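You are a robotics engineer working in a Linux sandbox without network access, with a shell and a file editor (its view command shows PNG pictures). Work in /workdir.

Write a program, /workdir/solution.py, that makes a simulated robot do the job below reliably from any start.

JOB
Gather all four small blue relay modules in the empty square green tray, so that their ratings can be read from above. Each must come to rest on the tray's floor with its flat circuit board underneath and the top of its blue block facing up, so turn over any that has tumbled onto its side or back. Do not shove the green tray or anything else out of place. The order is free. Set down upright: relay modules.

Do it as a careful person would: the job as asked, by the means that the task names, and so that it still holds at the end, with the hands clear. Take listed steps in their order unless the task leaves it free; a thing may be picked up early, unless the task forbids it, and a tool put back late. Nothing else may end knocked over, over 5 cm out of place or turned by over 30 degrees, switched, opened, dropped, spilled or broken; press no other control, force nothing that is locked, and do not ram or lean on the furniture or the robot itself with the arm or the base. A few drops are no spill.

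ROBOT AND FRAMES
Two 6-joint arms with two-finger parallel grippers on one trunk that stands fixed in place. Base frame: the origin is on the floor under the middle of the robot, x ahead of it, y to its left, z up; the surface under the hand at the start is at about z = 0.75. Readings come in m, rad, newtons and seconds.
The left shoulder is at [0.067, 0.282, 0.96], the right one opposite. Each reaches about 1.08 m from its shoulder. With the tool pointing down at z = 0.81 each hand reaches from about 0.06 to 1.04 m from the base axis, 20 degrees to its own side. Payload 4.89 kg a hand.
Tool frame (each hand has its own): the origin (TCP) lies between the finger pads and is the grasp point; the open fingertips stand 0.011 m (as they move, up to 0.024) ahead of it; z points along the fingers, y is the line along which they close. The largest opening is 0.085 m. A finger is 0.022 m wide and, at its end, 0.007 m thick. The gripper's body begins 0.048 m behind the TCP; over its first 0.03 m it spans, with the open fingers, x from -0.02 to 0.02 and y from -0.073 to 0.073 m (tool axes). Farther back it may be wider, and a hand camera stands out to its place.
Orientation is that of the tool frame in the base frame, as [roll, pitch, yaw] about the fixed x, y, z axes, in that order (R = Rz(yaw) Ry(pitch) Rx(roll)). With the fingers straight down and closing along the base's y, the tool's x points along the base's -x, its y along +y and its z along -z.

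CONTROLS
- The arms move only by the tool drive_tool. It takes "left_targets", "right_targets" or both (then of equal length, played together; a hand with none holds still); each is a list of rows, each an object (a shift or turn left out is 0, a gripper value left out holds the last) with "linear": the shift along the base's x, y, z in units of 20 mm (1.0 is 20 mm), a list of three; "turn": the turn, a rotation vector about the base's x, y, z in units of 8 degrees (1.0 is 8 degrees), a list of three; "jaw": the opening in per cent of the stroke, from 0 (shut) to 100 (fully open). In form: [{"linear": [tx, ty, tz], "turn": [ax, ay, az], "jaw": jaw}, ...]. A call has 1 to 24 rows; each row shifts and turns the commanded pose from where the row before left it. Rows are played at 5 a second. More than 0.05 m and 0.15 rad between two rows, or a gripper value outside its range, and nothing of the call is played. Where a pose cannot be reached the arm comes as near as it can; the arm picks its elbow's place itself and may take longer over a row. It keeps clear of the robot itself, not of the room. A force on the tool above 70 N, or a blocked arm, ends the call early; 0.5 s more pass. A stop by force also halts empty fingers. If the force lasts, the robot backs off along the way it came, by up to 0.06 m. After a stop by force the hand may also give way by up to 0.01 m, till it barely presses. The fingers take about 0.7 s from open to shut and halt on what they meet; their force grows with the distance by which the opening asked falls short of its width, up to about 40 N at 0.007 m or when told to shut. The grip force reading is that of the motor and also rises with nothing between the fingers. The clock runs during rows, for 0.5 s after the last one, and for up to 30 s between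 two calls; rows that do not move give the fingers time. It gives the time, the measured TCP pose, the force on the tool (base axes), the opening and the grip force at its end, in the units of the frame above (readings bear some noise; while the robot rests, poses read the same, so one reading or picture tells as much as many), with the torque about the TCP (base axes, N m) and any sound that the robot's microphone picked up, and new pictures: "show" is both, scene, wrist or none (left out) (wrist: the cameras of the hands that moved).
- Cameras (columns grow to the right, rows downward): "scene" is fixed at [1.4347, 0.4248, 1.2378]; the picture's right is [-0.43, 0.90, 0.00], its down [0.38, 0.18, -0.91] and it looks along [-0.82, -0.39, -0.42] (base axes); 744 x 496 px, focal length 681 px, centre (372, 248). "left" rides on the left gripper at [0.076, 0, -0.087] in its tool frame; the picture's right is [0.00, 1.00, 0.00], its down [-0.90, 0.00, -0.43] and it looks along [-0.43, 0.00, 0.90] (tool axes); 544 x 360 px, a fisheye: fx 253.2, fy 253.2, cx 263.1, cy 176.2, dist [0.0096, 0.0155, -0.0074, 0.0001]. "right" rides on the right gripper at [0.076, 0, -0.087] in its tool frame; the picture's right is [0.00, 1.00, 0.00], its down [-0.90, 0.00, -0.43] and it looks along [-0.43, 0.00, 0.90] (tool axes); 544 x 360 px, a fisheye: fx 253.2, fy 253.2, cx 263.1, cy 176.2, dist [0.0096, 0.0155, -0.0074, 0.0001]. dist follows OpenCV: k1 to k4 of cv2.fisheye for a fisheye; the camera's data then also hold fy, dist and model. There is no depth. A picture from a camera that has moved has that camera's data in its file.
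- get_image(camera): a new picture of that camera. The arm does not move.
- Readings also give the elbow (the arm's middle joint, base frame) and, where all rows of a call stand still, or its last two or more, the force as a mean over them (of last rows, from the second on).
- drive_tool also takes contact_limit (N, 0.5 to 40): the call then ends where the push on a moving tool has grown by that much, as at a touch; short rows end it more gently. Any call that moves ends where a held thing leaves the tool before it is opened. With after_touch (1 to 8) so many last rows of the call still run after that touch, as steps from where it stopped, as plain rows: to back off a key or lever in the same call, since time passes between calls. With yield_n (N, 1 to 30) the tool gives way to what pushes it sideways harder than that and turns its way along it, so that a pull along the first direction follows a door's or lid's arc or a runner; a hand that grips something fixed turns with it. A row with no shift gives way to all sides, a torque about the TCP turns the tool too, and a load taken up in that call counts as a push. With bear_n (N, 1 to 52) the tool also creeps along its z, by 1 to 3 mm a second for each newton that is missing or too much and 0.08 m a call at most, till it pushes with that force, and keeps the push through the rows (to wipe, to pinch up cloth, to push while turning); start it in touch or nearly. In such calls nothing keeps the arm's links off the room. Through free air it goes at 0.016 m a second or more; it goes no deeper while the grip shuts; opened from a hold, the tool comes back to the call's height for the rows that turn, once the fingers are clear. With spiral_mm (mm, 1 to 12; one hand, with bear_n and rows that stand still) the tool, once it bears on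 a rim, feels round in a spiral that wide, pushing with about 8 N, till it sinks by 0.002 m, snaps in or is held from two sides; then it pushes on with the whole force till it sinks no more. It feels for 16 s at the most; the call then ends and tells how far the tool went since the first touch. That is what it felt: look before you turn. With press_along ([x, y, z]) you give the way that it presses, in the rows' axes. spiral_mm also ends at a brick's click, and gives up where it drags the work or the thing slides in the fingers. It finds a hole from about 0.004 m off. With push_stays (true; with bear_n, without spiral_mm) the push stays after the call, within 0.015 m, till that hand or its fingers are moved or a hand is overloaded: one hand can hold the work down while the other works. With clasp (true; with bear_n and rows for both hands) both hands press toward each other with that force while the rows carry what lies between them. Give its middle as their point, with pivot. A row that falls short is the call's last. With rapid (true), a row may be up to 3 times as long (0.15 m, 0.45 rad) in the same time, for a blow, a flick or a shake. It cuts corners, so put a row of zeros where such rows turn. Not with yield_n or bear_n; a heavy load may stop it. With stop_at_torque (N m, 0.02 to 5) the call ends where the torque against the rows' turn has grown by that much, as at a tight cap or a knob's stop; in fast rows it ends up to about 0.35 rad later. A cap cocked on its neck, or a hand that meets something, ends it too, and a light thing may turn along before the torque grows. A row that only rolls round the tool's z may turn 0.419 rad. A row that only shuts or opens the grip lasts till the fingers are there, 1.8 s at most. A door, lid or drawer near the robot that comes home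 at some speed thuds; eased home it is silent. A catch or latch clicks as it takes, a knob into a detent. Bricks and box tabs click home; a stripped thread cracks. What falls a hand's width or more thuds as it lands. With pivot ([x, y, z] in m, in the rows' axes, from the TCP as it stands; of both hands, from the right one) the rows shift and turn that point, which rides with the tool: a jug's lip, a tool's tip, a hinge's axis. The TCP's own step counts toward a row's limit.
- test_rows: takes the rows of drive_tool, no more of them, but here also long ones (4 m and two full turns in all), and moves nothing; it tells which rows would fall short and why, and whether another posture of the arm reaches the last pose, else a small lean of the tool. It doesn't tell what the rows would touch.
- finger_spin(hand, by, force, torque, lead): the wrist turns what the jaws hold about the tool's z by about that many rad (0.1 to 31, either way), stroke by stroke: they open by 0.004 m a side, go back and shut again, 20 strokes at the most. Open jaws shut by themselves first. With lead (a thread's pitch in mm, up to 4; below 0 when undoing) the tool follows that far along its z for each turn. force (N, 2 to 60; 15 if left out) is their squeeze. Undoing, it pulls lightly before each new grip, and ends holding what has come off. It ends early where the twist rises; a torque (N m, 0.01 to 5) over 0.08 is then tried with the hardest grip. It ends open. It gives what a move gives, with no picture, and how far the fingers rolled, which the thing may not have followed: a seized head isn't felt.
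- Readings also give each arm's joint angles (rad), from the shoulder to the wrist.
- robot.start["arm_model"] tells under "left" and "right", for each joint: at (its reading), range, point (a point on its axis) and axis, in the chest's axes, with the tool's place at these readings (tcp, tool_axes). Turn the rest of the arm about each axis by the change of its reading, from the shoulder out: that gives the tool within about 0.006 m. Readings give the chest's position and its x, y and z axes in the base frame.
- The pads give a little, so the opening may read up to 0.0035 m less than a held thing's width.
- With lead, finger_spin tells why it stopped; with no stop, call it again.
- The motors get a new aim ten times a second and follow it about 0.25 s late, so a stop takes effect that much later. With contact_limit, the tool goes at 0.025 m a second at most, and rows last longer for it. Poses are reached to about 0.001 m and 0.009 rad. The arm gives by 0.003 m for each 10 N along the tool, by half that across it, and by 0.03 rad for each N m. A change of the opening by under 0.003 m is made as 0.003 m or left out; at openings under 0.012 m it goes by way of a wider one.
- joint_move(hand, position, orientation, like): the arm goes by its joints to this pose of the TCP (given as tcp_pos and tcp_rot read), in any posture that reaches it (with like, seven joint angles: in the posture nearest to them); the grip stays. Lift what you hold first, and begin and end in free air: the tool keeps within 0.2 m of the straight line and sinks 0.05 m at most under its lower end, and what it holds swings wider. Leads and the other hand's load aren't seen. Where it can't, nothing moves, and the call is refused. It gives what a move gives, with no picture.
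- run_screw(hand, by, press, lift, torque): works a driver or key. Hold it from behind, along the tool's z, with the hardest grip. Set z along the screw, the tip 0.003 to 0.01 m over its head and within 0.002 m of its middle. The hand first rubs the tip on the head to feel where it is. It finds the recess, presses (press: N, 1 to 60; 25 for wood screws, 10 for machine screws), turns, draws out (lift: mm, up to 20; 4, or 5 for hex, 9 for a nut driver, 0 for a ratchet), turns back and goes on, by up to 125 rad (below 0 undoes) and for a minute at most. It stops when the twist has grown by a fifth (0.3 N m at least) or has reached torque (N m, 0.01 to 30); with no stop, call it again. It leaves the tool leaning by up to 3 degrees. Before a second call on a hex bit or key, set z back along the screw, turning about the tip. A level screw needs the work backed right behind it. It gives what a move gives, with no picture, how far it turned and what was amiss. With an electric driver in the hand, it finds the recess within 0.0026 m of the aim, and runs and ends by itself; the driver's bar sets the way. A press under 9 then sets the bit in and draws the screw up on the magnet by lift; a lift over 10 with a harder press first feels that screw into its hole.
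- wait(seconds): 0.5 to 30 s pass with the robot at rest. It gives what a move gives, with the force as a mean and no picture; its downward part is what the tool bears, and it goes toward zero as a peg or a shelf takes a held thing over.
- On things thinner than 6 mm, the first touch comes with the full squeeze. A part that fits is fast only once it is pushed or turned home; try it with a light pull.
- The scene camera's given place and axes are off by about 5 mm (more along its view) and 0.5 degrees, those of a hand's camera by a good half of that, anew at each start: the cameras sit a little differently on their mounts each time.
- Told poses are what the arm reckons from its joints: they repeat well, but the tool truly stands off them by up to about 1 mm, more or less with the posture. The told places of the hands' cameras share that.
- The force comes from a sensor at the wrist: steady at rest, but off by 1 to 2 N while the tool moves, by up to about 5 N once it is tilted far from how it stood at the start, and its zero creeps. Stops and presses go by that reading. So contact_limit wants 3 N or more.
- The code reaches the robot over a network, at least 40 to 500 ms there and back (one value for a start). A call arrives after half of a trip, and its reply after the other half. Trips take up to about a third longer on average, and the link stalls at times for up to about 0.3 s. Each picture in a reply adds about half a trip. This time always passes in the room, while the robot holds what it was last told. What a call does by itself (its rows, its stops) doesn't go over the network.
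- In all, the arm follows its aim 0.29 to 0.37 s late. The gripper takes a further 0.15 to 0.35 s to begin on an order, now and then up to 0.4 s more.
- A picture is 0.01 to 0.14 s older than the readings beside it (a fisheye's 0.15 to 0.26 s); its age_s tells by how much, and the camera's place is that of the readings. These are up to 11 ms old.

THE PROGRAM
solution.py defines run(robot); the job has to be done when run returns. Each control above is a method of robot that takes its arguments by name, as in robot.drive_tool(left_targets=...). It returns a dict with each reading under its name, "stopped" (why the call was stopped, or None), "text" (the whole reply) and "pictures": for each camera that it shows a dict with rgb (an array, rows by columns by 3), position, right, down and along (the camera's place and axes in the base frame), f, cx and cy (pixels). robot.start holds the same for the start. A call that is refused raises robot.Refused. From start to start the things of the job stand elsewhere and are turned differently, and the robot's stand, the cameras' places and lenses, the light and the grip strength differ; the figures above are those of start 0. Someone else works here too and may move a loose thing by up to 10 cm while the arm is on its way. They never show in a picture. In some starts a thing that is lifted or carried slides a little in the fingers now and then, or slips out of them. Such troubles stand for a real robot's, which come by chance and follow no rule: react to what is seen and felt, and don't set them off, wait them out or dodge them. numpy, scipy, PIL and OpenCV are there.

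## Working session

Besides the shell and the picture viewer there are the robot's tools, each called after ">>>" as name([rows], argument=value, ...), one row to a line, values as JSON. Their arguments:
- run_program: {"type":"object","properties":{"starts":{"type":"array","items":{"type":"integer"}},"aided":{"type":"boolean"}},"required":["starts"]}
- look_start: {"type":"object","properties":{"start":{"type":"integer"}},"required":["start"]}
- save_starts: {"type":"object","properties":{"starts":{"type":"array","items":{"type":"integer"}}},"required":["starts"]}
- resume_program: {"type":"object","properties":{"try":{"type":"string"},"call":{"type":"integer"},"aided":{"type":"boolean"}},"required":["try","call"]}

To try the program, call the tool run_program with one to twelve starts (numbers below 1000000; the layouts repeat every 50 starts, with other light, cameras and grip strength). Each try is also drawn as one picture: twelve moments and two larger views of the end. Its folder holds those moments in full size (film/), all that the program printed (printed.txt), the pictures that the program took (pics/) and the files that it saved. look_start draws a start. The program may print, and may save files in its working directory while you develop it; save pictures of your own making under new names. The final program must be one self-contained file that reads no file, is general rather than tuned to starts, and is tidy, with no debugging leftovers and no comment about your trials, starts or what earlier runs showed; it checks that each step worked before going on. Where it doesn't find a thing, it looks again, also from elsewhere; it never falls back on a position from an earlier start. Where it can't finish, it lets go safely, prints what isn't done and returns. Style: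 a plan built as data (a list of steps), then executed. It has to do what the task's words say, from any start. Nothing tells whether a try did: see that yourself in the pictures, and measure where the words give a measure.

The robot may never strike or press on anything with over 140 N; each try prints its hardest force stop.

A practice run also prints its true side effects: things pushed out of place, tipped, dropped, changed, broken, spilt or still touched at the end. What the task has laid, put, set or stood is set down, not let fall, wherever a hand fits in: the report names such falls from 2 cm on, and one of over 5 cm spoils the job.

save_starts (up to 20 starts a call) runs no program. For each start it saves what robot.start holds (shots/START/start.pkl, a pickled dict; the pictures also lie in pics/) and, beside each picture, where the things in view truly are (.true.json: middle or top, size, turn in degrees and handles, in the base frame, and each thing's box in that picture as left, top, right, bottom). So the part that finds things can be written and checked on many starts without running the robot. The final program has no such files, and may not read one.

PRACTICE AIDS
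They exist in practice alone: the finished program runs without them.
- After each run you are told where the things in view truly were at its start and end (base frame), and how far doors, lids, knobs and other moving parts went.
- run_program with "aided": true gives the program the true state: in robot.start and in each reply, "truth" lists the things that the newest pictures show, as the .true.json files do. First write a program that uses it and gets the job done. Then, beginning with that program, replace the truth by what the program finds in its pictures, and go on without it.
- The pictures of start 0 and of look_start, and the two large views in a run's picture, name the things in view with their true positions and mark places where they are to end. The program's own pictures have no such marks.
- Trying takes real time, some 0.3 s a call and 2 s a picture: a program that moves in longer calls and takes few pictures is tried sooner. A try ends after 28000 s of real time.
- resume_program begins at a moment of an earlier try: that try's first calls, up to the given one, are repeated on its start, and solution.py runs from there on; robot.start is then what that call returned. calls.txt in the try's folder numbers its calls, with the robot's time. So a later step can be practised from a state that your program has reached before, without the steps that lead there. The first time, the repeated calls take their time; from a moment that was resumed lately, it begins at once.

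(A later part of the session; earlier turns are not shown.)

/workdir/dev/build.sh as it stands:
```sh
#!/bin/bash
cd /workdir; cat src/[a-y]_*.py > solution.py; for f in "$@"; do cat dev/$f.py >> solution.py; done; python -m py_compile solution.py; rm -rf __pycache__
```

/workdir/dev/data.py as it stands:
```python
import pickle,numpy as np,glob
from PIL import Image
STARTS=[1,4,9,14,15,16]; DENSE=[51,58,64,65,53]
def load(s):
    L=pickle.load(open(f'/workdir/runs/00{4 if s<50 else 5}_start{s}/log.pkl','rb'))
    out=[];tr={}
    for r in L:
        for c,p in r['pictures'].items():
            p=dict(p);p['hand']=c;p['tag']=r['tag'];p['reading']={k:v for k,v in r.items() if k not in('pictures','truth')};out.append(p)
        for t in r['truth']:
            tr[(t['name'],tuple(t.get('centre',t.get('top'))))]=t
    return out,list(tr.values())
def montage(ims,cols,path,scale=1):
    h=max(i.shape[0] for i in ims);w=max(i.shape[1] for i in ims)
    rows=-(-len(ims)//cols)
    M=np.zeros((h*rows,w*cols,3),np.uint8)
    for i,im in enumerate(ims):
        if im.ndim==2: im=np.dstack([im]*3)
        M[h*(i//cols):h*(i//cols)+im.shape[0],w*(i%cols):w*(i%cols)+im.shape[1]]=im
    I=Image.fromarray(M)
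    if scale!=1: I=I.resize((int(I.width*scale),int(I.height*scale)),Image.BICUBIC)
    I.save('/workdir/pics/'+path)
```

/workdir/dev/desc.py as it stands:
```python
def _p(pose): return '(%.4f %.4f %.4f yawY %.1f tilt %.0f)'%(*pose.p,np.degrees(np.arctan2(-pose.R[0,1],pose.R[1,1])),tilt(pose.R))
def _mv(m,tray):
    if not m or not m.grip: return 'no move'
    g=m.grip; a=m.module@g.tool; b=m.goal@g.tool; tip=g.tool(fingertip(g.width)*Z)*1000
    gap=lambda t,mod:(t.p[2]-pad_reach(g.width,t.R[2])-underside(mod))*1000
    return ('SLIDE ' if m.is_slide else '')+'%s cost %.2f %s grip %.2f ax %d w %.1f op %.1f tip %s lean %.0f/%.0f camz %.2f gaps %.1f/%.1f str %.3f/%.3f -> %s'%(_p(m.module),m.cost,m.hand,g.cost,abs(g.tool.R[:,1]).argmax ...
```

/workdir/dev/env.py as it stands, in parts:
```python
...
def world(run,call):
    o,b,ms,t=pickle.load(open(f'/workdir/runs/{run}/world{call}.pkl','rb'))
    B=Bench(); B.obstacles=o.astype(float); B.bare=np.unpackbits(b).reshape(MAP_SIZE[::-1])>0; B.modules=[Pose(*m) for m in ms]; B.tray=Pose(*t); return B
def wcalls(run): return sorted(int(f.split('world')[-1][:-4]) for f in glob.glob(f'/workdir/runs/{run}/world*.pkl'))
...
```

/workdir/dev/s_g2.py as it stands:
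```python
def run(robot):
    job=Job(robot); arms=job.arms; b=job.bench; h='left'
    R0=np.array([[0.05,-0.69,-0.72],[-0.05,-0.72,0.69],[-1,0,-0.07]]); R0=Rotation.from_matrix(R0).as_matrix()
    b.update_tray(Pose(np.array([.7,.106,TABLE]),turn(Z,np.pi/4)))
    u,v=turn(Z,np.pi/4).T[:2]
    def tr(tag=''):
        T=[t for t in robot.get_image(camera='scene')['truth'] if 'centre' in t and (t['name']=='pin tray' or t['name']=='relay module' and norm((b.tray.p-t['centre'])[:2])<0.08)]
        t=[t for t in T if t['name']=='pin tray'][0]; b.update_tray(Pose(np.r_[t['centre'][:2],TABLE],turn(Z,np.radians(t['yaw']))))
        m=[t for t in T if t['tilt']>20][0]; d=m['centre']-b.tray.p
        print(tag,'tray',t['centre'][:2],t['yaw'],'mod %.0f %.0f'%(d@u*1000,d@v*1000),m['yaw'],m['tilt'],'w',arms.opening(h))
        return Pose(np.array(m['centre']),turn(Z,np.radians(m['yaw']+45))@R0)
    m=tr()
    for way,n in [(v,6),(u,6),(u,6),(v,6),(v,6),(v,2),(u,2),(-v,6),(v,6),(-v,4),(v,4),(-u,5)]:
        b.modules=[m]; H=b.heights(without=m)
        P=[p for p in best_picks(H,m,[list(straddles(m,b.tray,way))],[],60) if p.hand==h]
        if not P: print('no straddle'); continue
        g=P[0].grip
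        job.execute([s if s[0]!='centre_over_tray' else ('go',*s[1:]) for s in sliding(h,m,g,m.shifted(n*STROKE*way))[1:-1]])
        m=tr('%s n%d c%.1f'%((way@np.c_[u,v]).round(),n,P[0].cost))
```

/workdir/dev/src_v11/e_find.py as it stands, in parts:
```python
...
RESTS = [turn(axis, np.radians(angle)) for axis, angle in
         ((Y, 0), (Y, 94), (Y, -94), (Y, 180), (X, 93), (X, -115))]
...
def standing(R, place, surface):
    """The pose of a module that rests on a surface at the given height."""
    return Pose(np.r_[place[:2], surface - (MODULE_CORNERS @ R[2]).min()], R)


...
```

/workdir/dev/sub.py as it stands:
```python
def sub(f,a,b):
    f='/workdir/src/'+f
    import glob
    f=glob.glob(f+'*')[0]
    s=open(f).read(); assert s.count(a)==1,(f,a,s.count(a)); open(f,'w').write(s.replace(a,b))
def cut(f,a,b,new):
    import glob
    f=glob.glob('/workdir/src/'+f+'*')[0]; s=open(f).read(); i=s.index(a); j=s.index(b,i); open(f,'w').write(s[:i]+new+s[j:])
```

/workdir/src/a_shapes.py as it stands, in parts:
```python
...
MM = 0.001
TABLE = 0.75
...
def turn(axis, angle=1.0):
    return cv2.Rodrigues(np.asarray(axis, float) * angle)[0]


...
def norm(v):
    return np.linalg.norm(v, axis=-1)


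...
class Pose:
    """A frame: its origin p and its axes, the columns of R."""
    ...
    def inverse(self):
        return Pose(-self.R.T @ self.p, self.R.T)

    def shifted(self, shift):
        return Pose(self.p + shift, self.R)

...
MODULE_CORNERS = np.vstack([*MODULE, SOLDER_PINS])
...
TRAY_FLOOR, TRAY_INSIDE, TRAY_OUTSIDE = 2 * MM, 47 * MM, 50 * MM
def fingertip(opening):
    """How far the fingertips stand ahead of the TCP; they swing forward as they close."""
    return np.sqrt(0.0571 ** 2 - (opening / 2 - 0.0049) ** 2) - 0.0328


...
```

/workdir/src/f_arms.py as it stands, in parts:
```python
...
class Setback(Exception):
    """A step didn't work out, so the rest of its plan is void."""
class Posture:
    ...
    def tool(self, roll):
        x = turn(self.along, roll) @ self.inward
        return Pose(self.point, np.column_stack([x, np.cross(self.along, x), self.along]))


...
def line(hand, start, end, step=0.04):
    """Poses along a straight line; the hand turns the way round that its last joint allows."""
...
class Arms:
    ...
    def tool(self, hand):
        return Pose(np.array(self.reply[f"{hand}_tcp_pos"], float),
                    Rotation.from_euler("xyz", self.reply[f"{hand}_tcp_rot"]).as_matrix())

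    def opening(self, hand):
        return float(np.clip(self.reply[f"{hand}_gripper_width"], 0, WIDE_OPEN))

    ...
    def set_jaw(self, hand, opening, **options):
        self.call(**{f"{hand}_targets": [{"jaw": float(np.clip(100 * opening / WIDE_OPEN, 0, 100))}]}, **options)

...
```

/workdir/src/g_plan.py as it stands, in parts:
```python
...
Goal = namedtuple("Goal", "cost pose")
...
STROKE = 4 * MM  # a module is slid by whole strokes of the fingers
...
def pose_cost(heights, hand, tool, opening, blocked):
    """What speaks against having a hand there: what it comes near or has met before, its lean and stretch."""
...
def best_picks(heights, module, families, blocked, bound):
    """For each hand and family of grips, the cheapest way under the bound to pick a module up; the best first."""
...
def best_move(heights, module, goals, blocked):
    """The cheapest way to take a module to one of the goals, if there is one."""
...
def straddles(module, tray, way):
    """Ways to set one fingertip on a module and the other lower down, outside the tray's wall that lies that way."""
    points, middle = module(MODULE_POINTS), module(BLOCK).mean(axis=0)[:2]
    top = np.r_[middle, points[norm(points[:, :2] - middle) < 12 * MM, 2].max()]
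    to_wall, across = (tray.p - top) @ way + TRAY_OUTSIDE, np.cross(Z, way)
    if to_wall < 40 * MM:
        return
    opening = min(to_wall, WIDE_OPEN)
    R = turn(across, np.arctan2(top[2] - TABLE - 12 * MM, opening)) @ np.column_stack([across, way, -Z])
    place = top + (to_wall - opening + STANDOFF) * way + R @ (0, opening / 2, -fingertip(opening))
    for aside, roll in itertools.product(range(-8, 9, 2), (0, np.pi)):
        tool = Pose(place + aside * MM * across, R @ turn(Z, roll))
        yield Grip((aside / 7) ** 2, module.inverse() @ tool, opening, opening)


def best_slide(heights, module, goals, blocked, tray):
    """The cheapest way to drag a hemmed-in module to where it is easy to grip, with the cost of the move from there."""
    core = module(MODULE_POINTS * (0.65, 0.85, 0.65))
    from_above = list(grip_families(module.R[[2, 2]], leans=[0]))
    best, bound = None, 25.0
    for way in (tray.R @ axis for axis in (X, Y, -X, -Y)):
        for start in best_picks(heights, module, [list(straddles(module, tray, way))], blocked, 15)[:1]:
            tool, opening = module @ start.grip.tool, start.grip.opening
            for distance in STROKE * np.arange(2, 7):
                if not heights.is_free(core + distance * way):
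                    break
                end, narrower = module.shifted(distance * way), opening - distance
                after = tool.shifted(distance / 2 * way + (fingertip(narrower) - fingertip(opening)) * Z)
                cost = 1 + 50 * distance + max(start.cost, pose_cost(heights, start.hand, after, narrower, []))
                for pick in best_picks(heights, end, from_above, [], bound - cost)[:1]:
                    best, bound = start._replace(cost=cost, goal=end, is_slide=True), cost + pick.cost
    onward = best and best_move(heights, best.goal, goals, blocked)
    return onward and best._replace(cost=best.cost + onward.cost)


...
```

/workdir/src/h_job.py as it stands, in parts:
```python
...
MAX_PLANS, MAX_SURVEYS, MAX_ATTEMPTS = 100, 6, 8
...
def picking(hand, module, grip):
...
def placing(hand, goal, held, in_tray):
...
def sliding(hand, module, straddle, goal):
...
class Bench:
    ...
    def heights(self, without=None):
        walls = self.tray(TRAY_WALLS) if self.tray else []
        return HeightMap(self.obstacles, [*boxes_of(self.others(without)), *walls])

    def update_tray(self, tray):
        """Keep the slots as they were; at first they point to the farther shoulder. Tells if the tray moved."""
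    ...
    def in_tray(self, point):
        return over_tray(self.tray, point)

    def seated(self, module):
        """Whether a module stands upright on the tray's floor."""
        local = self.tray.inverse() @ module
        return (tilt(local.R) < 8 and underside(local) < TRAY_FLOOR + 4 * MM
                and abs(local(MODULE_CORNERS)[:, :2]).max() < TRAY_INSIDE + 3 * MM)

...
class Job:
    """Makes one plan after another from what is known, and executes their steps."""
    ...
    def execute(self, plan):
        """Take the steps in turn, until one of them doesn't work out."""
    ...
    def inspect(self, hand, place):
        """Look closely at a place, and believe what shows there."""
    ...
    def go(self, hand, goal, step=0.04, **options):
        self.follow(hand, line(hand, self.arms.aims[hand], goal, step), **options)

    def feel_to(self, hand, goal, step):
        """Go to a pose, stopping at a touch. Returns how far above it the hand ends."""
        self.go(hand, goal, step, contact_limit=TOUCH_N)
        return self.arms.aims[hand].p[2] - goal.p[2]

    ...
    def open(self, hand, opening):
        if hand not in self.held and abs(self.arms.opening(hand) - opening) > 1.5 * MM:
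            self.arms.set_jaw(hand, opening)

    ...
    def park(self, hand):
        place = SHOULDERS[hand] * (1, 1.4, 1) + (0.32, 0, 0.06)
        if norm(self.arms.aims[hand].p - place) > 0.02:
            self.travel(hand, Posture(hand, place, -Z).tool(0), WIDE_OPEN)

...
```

>>> resume_program(try="027_start26", call=176, aided=true)

```text
start 26: the program ran to its end; ended at 686 s after 239 calls; force stops 0; side effects: relay tipped; picture: runs/032_start26/film.png
truly, at the start (base frame, m): relay module middle [0.877, -0.283, 0.762], turned -51.0 degrees; pin tray top [0.7, 0.106, 0.752], turned -135.0 degrees; relay module middle [0.642, -0.025, 0.758], turned -139.0 degrees; relay module middle [0.78, 0.212, 0.759], turned -154.0 degrees; relay module middle [0.68, -0.003, 0.759], turned -130.0 degrees; fuse carrier middle [0.673, -0.248, 0.813], turned -135.0 degrees; pulse dial middle [0.639, -0.201, 0.805], turned to -60.0 degrees (shut -120.0, open 120.0); fire button middle [0.663, -0.164, 0.797], slid to -0.0 (shut 0.0, open 0.002); pliers handle middle [0.642, -0.339, 0.755], turned to 0.0 degrees (shut 0.0, open 30.0); auto switch middle [0.688, -0.139, 0.8], turned to 8.0 degrees (shut 8.0, open -8.0); usb cable middle [0.696, -0.389, 0.782]; long-nose pliers middle [0.61, -0.351, 0.755], turned 139.0 degrees; coil driver middle [0.689, -0.18, 0.781], turned -135.0 degrees; driver power plug middle [0.762, -0.162, 0.817], turned -135.0 degrees; two-pin connector middle [0.677, -0.381, 0.752], turned -136.0 degrees; arm switch middle [0.712, -0.115, 0.8], turned to 8.0 degrees (shut 8.0, open -8.0)
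truly, at the end (base frame, m): relay module middle [0.877, -0.283, 0.762], turned -51.0 degrees; pin tray top [0.701, 0.102, 0.752], turned -135.0 degrees; relay module middle [0.642, -0.025, 0.758], turned -139.0 degrees; relay module middle [0.705, 0.1, 0.76], turned -44.0 degrees; relay module middle [0.672, 0.101, 0.761], turned -45.0 degrees; pin tray middle [0.701, 0.102, 0.76], turned -135.0 degrees; banana plug middle [0.821, -0.025, 0.77], turned -135.0 degrees; banana plug middle [0.835, -0.011, 0.77], turned -135.0 degrees; volts dial middle [0.857, 0.0, 0.805], turned to 0.0 degrees (shut -120.0, open 120.0); arm switch middle [0.712, -0.115, 0.8], turned to 8.0 degrees (shut 8.0, open -8.0); power lead middle [0.79, -0.084, 0.786]; power lead middle [0.784, -0.093, 0.788]; auto switch middle [0.688, -0.139, 0.8], turned to 8.0 degrees (shut 8.0, open -8.0); supply power switch middle [0.892, 0.028, 0.78], turned to 8.0 degrees (shut 8.0, open -8.0); fire button middle [0.663, -0.164, 0.797], slid to -0.0 (shut 0.0, open 0.002); sensor circuit board middle [0.923, 0.103, 0.758], turned -135.0 degrees
truly, parts that move: pulse dial turns from -120 (shut) to 120 (open) degrees: -60 at the start, -60 to -60 on the way, -60 at the end; fire button slides from 0 (shut) to 2 (open) mm: -0 at the start, -0 to -0 on the way, -0 at the end; pliers handle turns from 0 (shut) to 30 (open) degrees: 0 at the start, 0 to 0 on the way, 0 at the end; auto switch turns from 8 (shut) to -8 (open) degrees: 8 at the start, 8 to 8 on the way, 8 at the end; arm switch turns from 8 (shut) to -8 (open) degrees: 8 at the start, 8 to 8 on the way, 8 at the end; volts dial turns from -120 (shut) to 120 (open) degrees: 0 at the start, 0 to 0 on the way, 0 at the end; supply power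 switch turns from 8 (shut) to -8 (open) degrees: 8 at the start, 8 to 8 on the way, 8 at the end
 tray [0.7, 0.106] -135.0 mod -27 -37 -45.0 94 w 0.085
[-0.  1.] n6 c2.1 tray [0.701, 0.106] -135.0 mod -27 -28 -44.0 94 w 0.0721
[ 1. -0.] n6 c2.1 tray [0.699, 0.105] -135.0 mod -6 -28 -44.0 94 w 0.066
[ 1. -0.] n6 c2.2 tray [0.698, 0.103] -135.0 mod 16 -26 -44.0 94 w 0.0432
[-0.  1.] n6 c2.1 tray [0.699, 0.103] -135.0 mod 16 -15 -45.0 94 w 0.0615
[-0.  1.] n6 c2.1 tray [0.699, 0.103] -135.0 mod 17 -1 -45.0 94 w 0.05
[-0.  1.] n2 c2.1 tray [0.7, 0.103] -135.0 mod 16 5 -45.0 94 w 0.0483
[ 1. -0.] n2 c2.2 tray [0.698, 0.101] -135.0 mod 23 6 -46.0 94 w 0.0354
[ 0. -1.] n6 c2.2 tray [0.699, 0.1] -135.0 mod 23 -14 -45.0 94 w 0.0415
[-0.  1.] n6 c2.1 tray [0.7, 0.1] -135.0 mod 23 -3 -45.0 94 w 0.0483
[ 0. -1.] n4 c2.2 tray [0.7, 0.1] -135.0 mod 22 -16 -44.0 94 w 0.0405
[-0.  1.] n4 c2.1 tray [0.699, 0.1] -135.0 mod 23 -6 -44.0 94 w 0.0575
[-1.  0.] n5 c2.1 tray [0.701, 0.102] -135.0 mod 1 -4 -44.0 94 w 0.0581
```

```bash
cd /workdir; python - <<'E'
s=open('dev/s_g2.py').read()
s=s.replace("[(v,6),(u,6),(u,6),(v,6),(v,6),(v,2),(u,2),(-v,6),(v,6),(-v,4),(v,4),(-u,5)]","[(u,6),(u,6),(v,6)]")
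s=s.replace("        g=P[0].grip\n","""        g=P[0].grip
        if way is v:
            c0=arms.call
            def c1(**k):
                c0(**k)
                if arms.tool(h).p[2]<0.79: r=arms.reply; tr('%s v %.1f z %.1f F %s'%('jaw' if 'jaw' in k[h+'_targets'][0] else 'arm',(arms.tool(h).p-(.7,.106,0))@v*1000,(arms.tool(h).p[2]-fingertip(arms.opening(h))+arms.opening(h)*0.037-TABLE)*1000,r[h+'_contact_force']))
            arms.call=c1
""")
open('dev/s_g3.py','w').write(s)
E
dev/build.sh s_g3
```

```text
(no output)
```

>>> resume_program(try="027_start26", call=176, aided=true)

```text
start 26: the program ran to its end; ended at 411 s after 85 calls; force stops 0; side effects: relay tipped; picture: runs/033_start26/film.png
truly, at the start (base frame, m): relay module middle [0.877, -0.283, 0.762], turned -51.0 degrees; pin tray top [0.7, 0.106, 0.752], turned -135.0 degrees; relay module middle [0.642, -0.025, 0.758], turned -139.0 degrees; relay module middle [0.78, 0.212, 0.759], turned -154.0 degrees; relay module middle [0.68, -0.003, 0.759], turned -130.0 degrees; fuse carrier middle [0.673, -0.248, 0.813], turned -135.0 degrees; pulse dial middle [0.639, -0.201, 0.805], turned to -60.0 degrees (shut -120.0, open 120.0); fire button middle [0.663, -0.164, 0.797], slid to -0.0 (shut 0.0, open 0.002); pliers handle middle [0.642, -0.339, 0.755], turned to 0.0 degrees (shut 0.0, open 30.0); auto switch middle [0.688, -0.139, 0.8], turned to 8.0 degrees (shut 8.0, open -8.0); usb cable middle [0.696, -0.389, 0.782]; long-nose pliers middle [0.61, -0.351, 0.755], turned 139.0 degrees; coil driver middle [0.689, -0.18, 0.781], turned -135.0 degrees; driver power plug middle [0.762, -0.162, 0.817], turned -135.0 degrees; two-pin connector middle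 [0.677, -0.381, 0.752], turned -136.0 degrees; arm switch middle [0.712, -0.115, 0.8], turned to 8.0 degrees (shut 8.0, open -8.0)
truly, at the end (base frame, m): relay module middle [0.877, -0.283, 0.762], turned -51.0 degrees; pin tray top [0.702, 0.106, 0.752], turned -135.0 degrees; relay module middle [0.642, -0.025, 0.758], turned -139.0 degrees; relay module middle [0.732, 0.087, 0.76], turned -44.0 degrees; relay module middle [0.673, 0.106, 0.761], turned -46.0 degrees; pin tray middle [0.702, 0.106, 0.76], turned -135.0 degrees; banana plug middle [0.835, -0.011, 0.77], turned -135.0 degrees; banana plug middle [0.821, -0.025, 0.77], turned -135.0 degrees; volts dial middle [0.857, 0.0, 0.805], turned to 0.0 degrees (shut -120.0, open 120.0); supply power switch middle [0.892, 0.028, 0.78], turned to 8.0 degrees (shut 8.0, open -8.0); power lead middle [0.79, -0.084, 0.786]; power lead middle [0.784, -0.093, 0.788]; sensor circuit board middle [0.923, 0.103, 0.758], turned -135.0 degrees; arm switch middle [0.712, -0.115, 0.8], turned to 8.0 degrees (shut 8.0, open -8.0); auto switch middle [0.688, -0.139, 0.8], turned to 8.0 degrees (shut 8.0, open -8.0); steel ball middle [0.549, -0.649, 0.798], turned -135.0 degrees
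truly, parts that move: pulse dial turns from -120 (shut) to 120 (open) degrees: -60 at the start, -60 to -60 on the way, -60 at the end; fire button slides from 0 (shut) to 2 (open) mm: -0 at the start, -0 to -0 on the way, -0 at the end; pliers handle turns from 0 (shut) to 30 (open) degrees: 0 at the start, 0 to 0 on the way, 0 at the end; auto switch turns from 8 (shut) to -8 (open) degrees: 8 at the start, 8 to 8 on the way, 8 at the end; arm switch turns from 8 (shut) to -8 (open) degrees: 8 at the start, 8 to 8 on the way, 8 at the end; volts dial turns from -120 (shut) to 120 (open) degrees: 0 at the start, 0 to 0 on the way, 0 at the end; supply power switch turns from 8 (shut) to -8 (open) degrees: 8 at the start, 8 to 8 on the way, 8 at the end
 tray [0.7, 0.106] -135.0 mod -27 -37 -45.0 94 w 0.085
[ 1. -0.] n6 c2.9 tray [0.7, 0.107] -135.0 mod -10 -37 -44.0 94 w 0.0666
[ 1. -0.] n6 c2.9 tray [0.7, 0.107] -135.0 mod 8 -38 -44.0 94 w 0.049
arm v 11.7 z 22.0 F [0.2, 0.1, 0.9] tray [0.7, 0.107] -135.0 mod 8 -38 -44.0 94 w 0.085
arm v 8.8 z 22.3 F [-0.1, 0.1, 0.7] tray [0.7, 0.107] -135.0 mod 8 -38 -44.0 94 w 0.085
arm v 8.6 z 17.4 F [0.0, 0.0, 1.3] tray [0.701, 0.107] -135.0 mod 8 -37 -44.0 94 w 0.085
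jaw v 8.0 z 17.7 F [-0.5, -0.1, 5.3] tray [0.702, 0.106] -135.0 mod 7 -37 -44.0 94 w 0.0823
arm v 9.7 z 17.4 F [0.6, -1.0, 4.5] tray [0.701, 0.107] -135.0 mod 7 -37 -44.0 94 w 0.0819
jaw v 10.0 z 17.5 F [0.3, -0.4, 5.1] tray [0.702, 0.106] -135.0 mod 8 -35 -44.0 94 w 0.0789
arm v 12.0 z 17.3 F [1.3, -0.8, 5.2] tray [0.7, 0.107] -135.0 mod 8 -36 -42.0 94 w 0.0789
jaw v 12.2 z 18.0 F [-0.6, 0.0, 6.5] tray [0.701, 0.106] -135.0 mod 8 -34 -44.0 103 w 0.0765
arm v 13.9 z 18.4 F [1.1, -0.7, 6.1] tray [0.701, 0.106] -135.0 mod 8 -33 -44.0 110 w 0.0755
jaw v 14.5 z 18.4 F [0.0, -0.9, 5.6] tray [0.702, 0.106] -135.0 mod 8 -30 -44.0 118 w 0.0721
arm v 16.8 z 16.1 F [0.5, 0.1, 0.9] tray [0.702, 0.106] -135.0 mod 8 -35 -44.0 94 w 0.0717
jaw v 16.8 z 14.2 F [0.3, 0.1, 0.8] tray [0.702, 0.106] -135.0 mod 8 -35 -44.0 94 w 0.0677
arm v 18.7 z 13.5 F [0.1, -0.2, 0.4] tray [0.702, 0.106] -135.0 mod 8 -35 -44.0 94 w 0.0677
jaw v 18.7 z 11.3 F [-0.3, -0.3, 0.7] tray [0.702, 0.106] -135.0 mod 8 -35 -44.0 94 w 0.0636
arm v 20.9 z 10.4 F [0.2, -0.2, 0.7] tray [0.702, 0.106] -135.0 mod 8 -35 -44.0 94 w 0.0636
jaw v 20.9 z 12.4 F [0.3, 0.0, 0.6] tray [0.702, 0.106] -135.0 mod 8 -35 -44.0 94 w 0.0697
[-0.  1.] n6 c2.1 tray [0.702, 0.106] -135.0 mod 8 -35 -44.0 94 w 0.0697
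```

```bash
cd /workdir; cat > dev/s_g4.py <<'E'

def run(robot):
    job=Job(robot); arms=job.arms; b=job.bench; h='left'
    job.mounts={'left':np.array([0.00157,-0.0003,-0.00208])}
    b.update_tray(Pose(np.array([.7,.106,TABLE]),turn(Z,np.pi/4)))
    u,v=turn(Z,np.pi/4).T[:2]
    def tr(tag=''):
        T=[t for t in robot.get_image(camera='scene')['truth'] if 'centre' in t and (t['name']=='pin tray' or t['name']=='relay module' and norm((b.tray.p-t['centre'])[:2])<0.08)]
        t=[t for t in T if t['name']=='pin tray'][0]
        print(tag,'tray',t['centre'][:2],t['yaw'],[(round(1000*(np.subtract(m['centre'],t['centre'])@u)),round(1000*(np.subtract(m['centre'],t['centre'])@v)),m['yaw'],m['tilt']) for m in T if m is not t])
    def mod(seated): return [m for m in b.modules if b.in_tray(m.p) and b.seated(m)==seated][0]
    def slide(m,way,n):
        P=[p for p in best_picks(b.heights(without=m),m,[list(straddles(m,b.tray,way))],[],60) if p.hand==h]
        if not P: print('no straddle'); return
        job.execute(sliding(h,m,P[0].grip,m.shifted(n*STROKE*way))[1:]); tr('%s n%d'%((way@np.c_[u,v]).round(),n))
    job.inspect(h,b.tray.p); tr()
    slide(mod(True),u,6); slide(mod(True),-u,6)
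    slide(mod(False),u,6)
    m=mod(False); H=b.heights(without=m)
    G=[Goal(0,standing(turn(Z,np.pi/4+k*np.pi/2)@RESTS[3],b.tray.p+a*u+c*v,TABLE+TRAY_FLOOR)) for k in (1,3) for a in (-0.01,0,0.01) for c in (-0.02,-0.01,-0.03)]
    mv=best_move(H,m,G,[]); print(mv.cost,mv.hand); b.attempted.append(m); job.mounts['right']=np.array([-0.0004,-0.0021,0.0043])
    job.execute(picking(mv.hand,m,mv.grip)+placing(mv.hand,mv.goal,mv.grip.tool.inverse(),True)); tr('flipped'); job.park('right')
    for way,n in [(-u,6),(u,6),(u,6),(-u,6),(v,3)]: slide(mod(False),way,n)
E
dev/build.sh s_g4
```

```text
(no output)
```

>>> resume_program(try="027_start26", call=176, aided=true)

```text
start 26: the program ran to its end; ended at 832 s after 296 calls; force stops 0; side effects: relay tipped; picture: runs/034_start26/film.png
truly, at the start (base frame, m): relay module middle [0.877, -0.283, 0.762], turned -51.0 degrees; pin tray top [0.7, 0.106, 0.752], turned -135.0 degrees; relay module middle [0.642, -0.025, 0.758], turned -139.0 degrees; relay module middle [0.78, 0.212, 0.759], turned -154.0 degrees; relay module middle [0.68, -0.003, 0.759], turned -130.0 degrees; fuse carrier middle [0.673, -0.248, 0.813], turned -135.0 degrees; pulse dial middle [0.639, -0.201, 0.805], turned to -60.0 degrees (shut -120.0, open 120.0); fire button middle [0.663, -0.164, 0.797], slid to -0.0 (shut 0.0, open 0.002); pliers handle middle [0.642, -0.339, 0.755], turned to 0.0 degrees (shut 0.0, open 30.0); auto switch middle [0.688, -0.139, 0.8], turned to 8.0 degrees (shut 8.0, open -8.0); usb cable middle [0.696, -0.389, 0.782]; long-nose pliers middle [0.61, -0.351, 0.755], turned 139.0 degrees; coil driver middle [0.689, -0.18, 0.781], turned -135.0 degrees; driver power plug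 middle [0.762, -0.162, 0.817], turned -135.0 degrees; two-pin connector middle [0.677, -0.381, 0.752], turned -136.0 degrees; arm switch middle [0.712, -0.115, 0.8], turned to 8.0 degrees (shut 8.0, open -8.0)
truly, at the end (base frame, m): relay module middle [0.877, -0.283, 0.762], turned -51.0 degrees; pin tray top [0.704, 0.105, 0.752], turned -136.0 degrees; relay module middle [0.642, -0.025, 0.758], turned -139.0 degrees; relay module middle [0.736, 0.083, 0.76], turned -44.0 degrees; relay module middle [0.675, 0.107, 0.761], turned -47.0 degrees; pin tray middle [0.704, 0.105, 0.76], turned -136.0 degrees; volts dial middle [0.857, 0.0, 0.805], turned to -0.0 degrees (shut -120.0, open 120.0); banana plug middle [0.835, -0.011, 0.77], turned -135.0 degrees; banana plug middle [0.821, -0.025, 0.77], turned -135.0 degrees; taped coil middle [0.553, -0.625, 0.789], turned -98.0 degrees; supply power switch middle [0.892, 0.028, 0.78], turned to 8.0 degrees (shut 8.0, open -8.0); sensor circuit board middle [0.923, 0.103, 0.758], turned -135.0 degrees; power lead middle [0.79, -0.084, 0.786]; arm switch middle [0.712, -0.115, 0.8], turned to 8.0 degrees (shut 8.0, open -8.0); power lead middle [0.784, -0.093, 0.788]; auto switch middle [0.688, -0.139, 0.8], turned to 8.0 degrees (shut 8.0, open -8.0)
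truly, parts that move: pulse dial turns from -120 (shut) to 120 (open) degrees: -60 at the start, -60 to -60 on the way, -60 at the end; fire button slides from 0 (shut) to 2 (open) mm: -0 at the start, -0 to -0 on the way, -0 at the end; pliers handle turns from 0 (shut) to 30 (open) degrees: 0 at the start, 0 to 0 on the way, 0 at the end; auto switch turns from 8 (shut) to -8 (open) degrees: 8 at the start, 8 to 8 on the way, 8 at the end; arm switch turns from 8 (shut) to -8 (open) degrees: 8 at the start, 8 to 8 on the way, 8 at the end; volts dial turns from -120 (shut) to 120 (open) degrees: 0 at the start, 0 to 0 on the way, -0 at the end; supply power switch turns from 8 (shut) to -8 (open) degrees: 8 at the start, 8 to 8 on the way, 8 at the end
 tray [0.7, 0.106] -135.0 [(-27, -37, -45.0, 94), (-21, 19, -45.0, 0)]
[ 1. -0.] n6 tray [0.699, 0.105] -135.0 [(-27, -37, -44.0, 94), (1, 20, -45.0, 0)]
[-1.  0.] n6 tray [0.701, 0.107] -135.0 [(-27, -37, -45.0, 94), (-20, 20, -45.0, 0)]
[ 1. -0.] n6 tray [0.702, 0.107] -135.0 [(-10, -37, -44.0, 94), (-19, 21, -45.0, 0)]
74.05571426621755 right
lower: the fingers met something on their way down to the module
flipped tray [0.702, 0.107] -135.0 [(-10, -37, -44.0, 94), (-19, 21, -45.0, 0)]
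no straddle
[ 1. -0.] n6 tray [0.703, 0.107] -135.0 [(8, -37, -43.0, 94), (-18, 21, -46.0, 0)]
[ 1. -0.] n6 tray [0.702, 0.107] -136.0 [(25, -39, -45.0, 94), (-18, 21, -47.0, 0)]
[-1.  0.] n6 tray [0.702, 0.106] -136.0 [(7, -38, -46.0, 94), (-19, 22, -47.0, 0)]
[-0.  1.] n3 tray [0.704, 0.105] -136.0 [(7, -38, -44.0, 94), (-19, 22, -47.0, 0)]
```

```bash
cd /workdir/dev; cat > e16.py <<'E'
from sub import *
sub('g_','''    if to_wall < 40 * MM:
        return
''','''    would_roll = max(abs(way @ module.R[:, 1]), -way @ module.R[:, 2]) < 0.6  # neither lengthwise nor board first
    if would_roll or to_wall < 40 * MM:
        return
''')
sub('g_','for distance in STROKE * np.arange(2, 7):','for distance in STROKE * np.arange(2, 8):')
E
python e16.py; time OMP_NUM_THREADS=1 python t52.py; cd ..; for d in runs/0[12]*; do [ -f $d/notes.txt ] && grep -H 'MOVE' $d/notes.txt | grep -E 'tilt 1[678][0-9]\) cost' | grep -E ' w 0.0' | cut -c1-130; done
```

```text
start203 rest 3 q0 [-1, 1] n[3, 0, 2]: NEIGHBOUR move cost -3.0 left  19s
start204 rest 2 q2 [-1, 1] n[3]: own slide cost -2.0 left [ -0. -24.] 4s
start206 rest 2 q3 [1, -0.02] n[1]: own move cost -1.4 left  7s
start208 rest 2 q1 [-1, -1] n[]: own slide cost 1.4 left [ 0. 28.] 7s
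start210 rest 2 q0 [0.021, 1] n[0]: own slide cost -2.3 left [ -0. -28.] 5s
start213 rest 2 q3 [1, 1] n[1]: own slide cost 0.9 left [  0. -28.] 6s
start201 rest 2 q2 [-0.02, 1] n[]: own move cost -1.1 right  7s
start209 rest 3 q2 [-1, 1] n[]: own slide cost -4.4 left [ -0. -24.] 5s
start217 rest 2 q3 [0.02, 1] n[]: own slide cost 1.2 left [  0. -28.] 7s
start218 rest 2 q3 [-1, 1] n[2, 3]: own slide cost 1.5 left [ -0. -28.] 6s
start219 rest 3 q0 [1, 0.02] n[2, 0, 1]: NEIGHBOUR move cost -2.8 left  21s
start200 rest 3 q3 [1, -0.017] n[0, 3]: own move cost 0.1 left  9s
start214 rest 1 q3 [1, 1] n[1, 0, 2]: NEIGHBOUR move cost -2.7 left  20s
start215 rest 1 q1 [1, -1] n[1, 3, 0]: NEIGHBOUR move cost -3.4 left  17s
start216 rest 1 q1 [-1, -1] n[]: own slide cost -3.7 left [20. -0.] 4s
start251 rest 1 q1 [-1, 1] n[0, 2, 3]: own slide cost 2.5 left [  0. -20.] 7s
start203 rest 3 q0 [1, -1] n[0]: own slide cost -3.8 left [ 0. 24.] 5s
start204 rest 1 q0 [1, -0.018] n[1, 3, 0]: own slide cost 2.6 left [-20.  -0.] 8s
start206 rest 3 q2 [1, 0.019] n[]: own slide cost -4.7 left [  0. -20.] 6s
start208 rest 2 q0 [-1, -0.018] n[1]: own slide cost 1.3 left [28. -0.] 7s
start210 rest 2 q3 [-1, 0.021] n[]: own move cost -0.4 left  6s
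start213 rest 2 q3 [1, 1] n[0]: own slide cost 0.9 left [  0. -28.] 7s
start201 rest 1 q0 [1, -0.018] n[3]: own slide cost 2.0 left [-28.   0.] 8s
start209 rest 3 q0 [1, 1] n[2, 1]: NEIGHBOUR move cost -3.1 left  20s
start217 rest 2 q0 [-1, -1] n[2, 1]: own slide cost 2.4 left [20. -0.] 6s
start218 rest 1 q1 [1, -1] n[0]: NEIGHBOUR move cost -2.2 left  13s
start219 rest 3 q1 [0.018, -1] n[3]: own slide cost -4.6 left [-16.  -0.] 5s
start200 rest 1 q3 [1, 1] n[2, 1, 0]: own move cost 35.1 left  7s
start214 rest 3 q2 [1, -1] n[1, 0, 3]: NEIGHBOUR move cost -2.6 left  20s
start215 rest 1 q3 [-1, 0.019] n[3]: own move cost -2.3 left  7s
start216 rest 3 q3 [1, -1] n[0, 1, 3]: NEIGHBOUR move cost -3.3 left  19s
start251 rest 2 q3 [0.019, -1] n[1]: own slide cost -2.9 left [-12.  -0.] 5s
start203 rest 3 q1 [1, 1] n[]: own slide cost -4.4 left [-24.   0.] 5s
start204 rest 3 q3 [1, 1] n[0]: own slide cost -4.9 left [-28.   0.] 5s
start206 rest 1 q0 [-1, -1] n[3, 2]: own slide cost -0.5 left [-0. 24.] 5s
start208 rest 3 q3 [-1, 1] n[0, 2, 3]: NEIGHBOUR move cost -2.6 left  20s
start210 rest 2 q1 [1, 1] n[0]: own slide cost -1.6 left [-24.   0.] 4s
start213 rest 1 q2 [1, -0.019] n[3, 0, 1]: NEIGHBOUR move cost -3.0 left  20s
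start201 rest 3 q1 [1, -1] n[3]: own slide cost -3.7 left [-28.   0.] 5s
start209 rest 1 q2 [-0.018, -1] n[2, 3, 1]: own move cost -1.5 left  7s
start217 rest 1 q0 [-1, -1] n[2]: own slide cost -1.1 left [ 0. 24.] 4s
start218 rest 2 q0 [-1, 0.018] n[]: own slide cost 1.7 left [28. -0.] 8s
start219 rest 3 q0 [-1, 1] n[2]: own slide cost -3.9 left [  0. -28.] 5s
start200 rest 3 q3 [1, -1] n[3]: own slide cost -3.9 left [-24.   0.] 5s
start214 rest 1 q2 [-1, 0.02] n[2, 0, 3]: own slide cost 2.4 left [20. -0.] 8s
start215 rest 2 q0 [1, 0.018] n[2, 1]: NEIGHBOUR move cost -3.5 left  19s
start216 rest 3 q3 [-1, -0.02] n[3, 1]: own slide cost -6.8 left [28.  0.] 6s
start251 rest 2 q2 [-0.018, 1] n[]: own move cost -2.4 left  7s
runs/016_start5/notes.txt: 595   997 MOVE (0.6716 0.1741 0.7622 yawY -98.9 tilt 170) cost 1.66 left grip 0.18 ax 1 w 0.0 op 0.0 ti
runs/020_start201/notes.txt: 178   298 MOVE (0.7172 0.0733 0.7603 yawY 137.4 tilt 180) cost -8.78 right grip 0.18 ax 0 w 0.0 op 0.
runs/020_start217/notes.txt: 379   675 MOVE (0.7138 0.1489 0.7629 yawY 6.9 tilt 180) cost -9.17 left grip 0.00 ax 0 w 0.0 op 0.0 t
runs/020_start219/notes.txt: 593  1029 MOVE (0.7308 0.1196 0.7626 yawY -149.2 tilt 180) cost 1.02 left grip 0.00 ax 0 w 0.0 op 0.0
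runs/021_start200/notes.txt: 475   902 MOVE (0.6459 0.1189 0.7603 yawY 137.6 tilt 180) cost 3.93 left grip 2.10 ax 0 w 0.0 op 0.0 
runs/021_start200/notes.txt: 504   975 MOVE (0.6607 0.1383 0.7603 yawY 124.7 tilt 180) cost 3.64 left grip 0.48 ax 0 w 0.0 op 0.0 
runs/021_start215/notes.txt: 452   808 MOVE (0.6176 0.2033 0.7603 yawY -135.3 tilt 180) cost 1.80 left grip 0.66 ax 0 w 0.0 op 0.0
runs/021_start216/notes.txt: 179   254 MOVE (0.6232 0.1527 0.7603 yawY 147.6 tilt 180) cost -7.97 left grip 0.00 ax 0 w 0.0 op 0.0
runs/021_start216/notes.txt: 765  1255 MOVE (0.5859 0.1814 0.7603 yawY 134.0 tilt 180) cost 2.63 left grip 1.21 ax 0 w 0.0 op 0.0 
runs/021_start216/notes.txt: 774  1289 MOVE (0.5859 0.1814 0.7603 yawY 134.0 tilt 180) cost 2.75 left grip 1.21 ax 0 w 0.0 op 0.0 
runs/023_start216/notes.txt: 101  1321 MOVE (0.5814 0.1842 0.7614 yawY 134.7 tilt 169) cost 8.32 left grip 4.50 ax 0 w 0.0 op 0.0 
real	3m42.812s
user	7m11.306s
sys	0m0.853s
```

```bash
cd /workdir/dev; cat > t53.py <<'E'
from env import *
runs=[r.split('/')[-1] for r in sorted(glob.glob('/workdir/runs/0[12][901]_start2??'))]
for run in runs:
    B=world(run,wcalls(run)[0]); B.modules=[]; H=B.heights(); out=[]
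    for xy in itertools.product((1,-1),repeat=2):
      for quarter in (0,1):
        R=turn(Z,quarter*np.pi/2)@RESTS[1]; m=standing(R,np.zeros(3),TRAY_FLOOR); C=m(MODULE_CORNERS)
        sh=np.array([(0.0467-C[:,k].max() if xy[k]==1 else -0.0467-C[:,k].min()) for k in (0,1)]+[0])
        m=B.tray@m.shifted(sh); way=m.R[:,1]*np.sign(m.R[:,1]@(B.tray.p-m.p))
        P=best_picks(H,m,[list(straddles(m,B.tray,way))],[],200)
        out.append(round(P[0].cost,1) if P else None)
    print(run,out)
E
OMP_NUM_THREADS=1 python t53.py | sed 's/np.float64//g'; grep -n "^RESTS" -A2 ../src/*.py
```

```text
019_start203 [(3.3), (3.3), (3.3), (2.8), (2.8), (3.3), (2.8), (2.9)]
019_start204 [(3.3), (2.0), (2.0), (1.5), (1.5), (3.3), (2.8), (2.9)]
019_start206 [(3.3), (3.3), (3.3), (2.8), (2.8), (3.3), (2.8), (2.9)]
019_start208 [(2.5), (2.5), (3.3), (2.8), (2.8), (3.3), (2.8), (1.5)]
019_start210 [(3.3), (3.3), (3.3), (2.8), (2.8), (3.3), (2.8), (1.5)]
019_start213 [(1.9), (3.3), (3.3), (1.5), (2.8), (2.0), (1.5), (2.8)]
020_start201 [(2.0), (3.3), (3.3), (2.9), (1.5), (2.6), (2.9), (2.9)]
020_start209 [(3.3), (3.3), (3.3), (2.9), (2.8), (3.4), (2.9), (2.9)]
020_start217 [(3.3), (2.0), (2.6), (1.5), (2.8), (3.3), (2.9), (1.5)]
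020_start218 [(3.3), (3.3), (3.3), (2.8), (2.8), (3.9), (1.5), (2.9)]
020_start219 [(3.3), (3.3), (3.3), (2.9), (2.8), (3.3), (2.9), (2.9)]
021_start200 [(3.3), (17.2), (3.3), (2.8), (3.0), (2.0), (2.8), (2.9)]
021_start214 [(3.3), (3.3), (3.3), (1.5), (2.8), (3.3), (1.5), (2.9)]
021_start215 [(1.9), (3.3), (3.3), (2.8), (1.5), (3.9), (2.8), (2.8)]
021_start216 [(3.3), (1.9), (2.0), (2.8), (1.5), (3.3), (2.8), (1.5)]
021_start251 [(3.3), (2.0), (3.3), (2.9), (2.8), (3.3), (1.5), (2.9)]
../src/e_find.py:6:RESTS = [turn(axis, np.radians(angle)) for axis, angle in
../src/e_find.py-7-         ((Y, 0), (Y, 94), (Y, -94), (Y, 180), (X, 93), (X, -115))]
../src/e_find.py-8-ALL_WAYS = Rotation.from_quat([np.insert(parts, k, 1) for k in range(4) for parts in
```

```bash
cd /workdir/dev; python - <<'E'
from sub import *
sub('g_','best, bound = None, 25.0','best, bound = None, 30.0')
sub('g_','blocked, 15)[:1]','blocked, 20)[:1]')
E
cat > drop2.py <<'E'

# ---- development: let modules fall near a corner of the tray
_drops=[]; _cg=Job.centre_over_tray; _LIMIT=2200; MAX_SURVEYS=3
def _cg2(s,h,above):
    b=s.bench; n=sum(b.in_tray(m.p) for m in b.modules)
    if h in s.held and n in (0,1,2) and n not in _drops:
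        rng=np.random.default_rng(int(_R.t*1000)); H=b.heights(); m=above@s.held[h]; sg=np.sign(b.tray.inverse()(m.p))
        for _ in range(12):
            p=b.tray(sg*np.array([0.035,0.0245,0.036])+rng.normal(0,0.001,3))
            tool=Pose(p,turn(m.R[:,1],rng.choice([-1,1])*rng.uniform(0.85,1.0))@m.R)@s.held[h].inverse()
            if pose_cost(H,h,tool,0.03,[])<8 and all(pose_cost(H,h,t,0.03,[])<12 for t in line(h,above.shifted(0.02*Z),tool.shifted(0.02*Z))):
                _drops.append(n); s.go(h,above.shifted(0.02*Z)); s.go(h,tool.shifted(0.02*Z)); s.feel_to(h,tool,0.003)
                s.arms.set_jaw(h,s.arms.opening(h)+0.015); _L('DROP %d'%n); del s.held[h]; s.go(h,s.arms.aims[h].shifted(-0.03*tool.R[:,2]+0.01*Z))
                s.doubts.append((h,p)); raise Setback('test drop')
    _cg(s,h,above)
Job.centre_over_tray=_cg2
E
./build.sh desc trace drop2 rec
```

```text
(no output)
```

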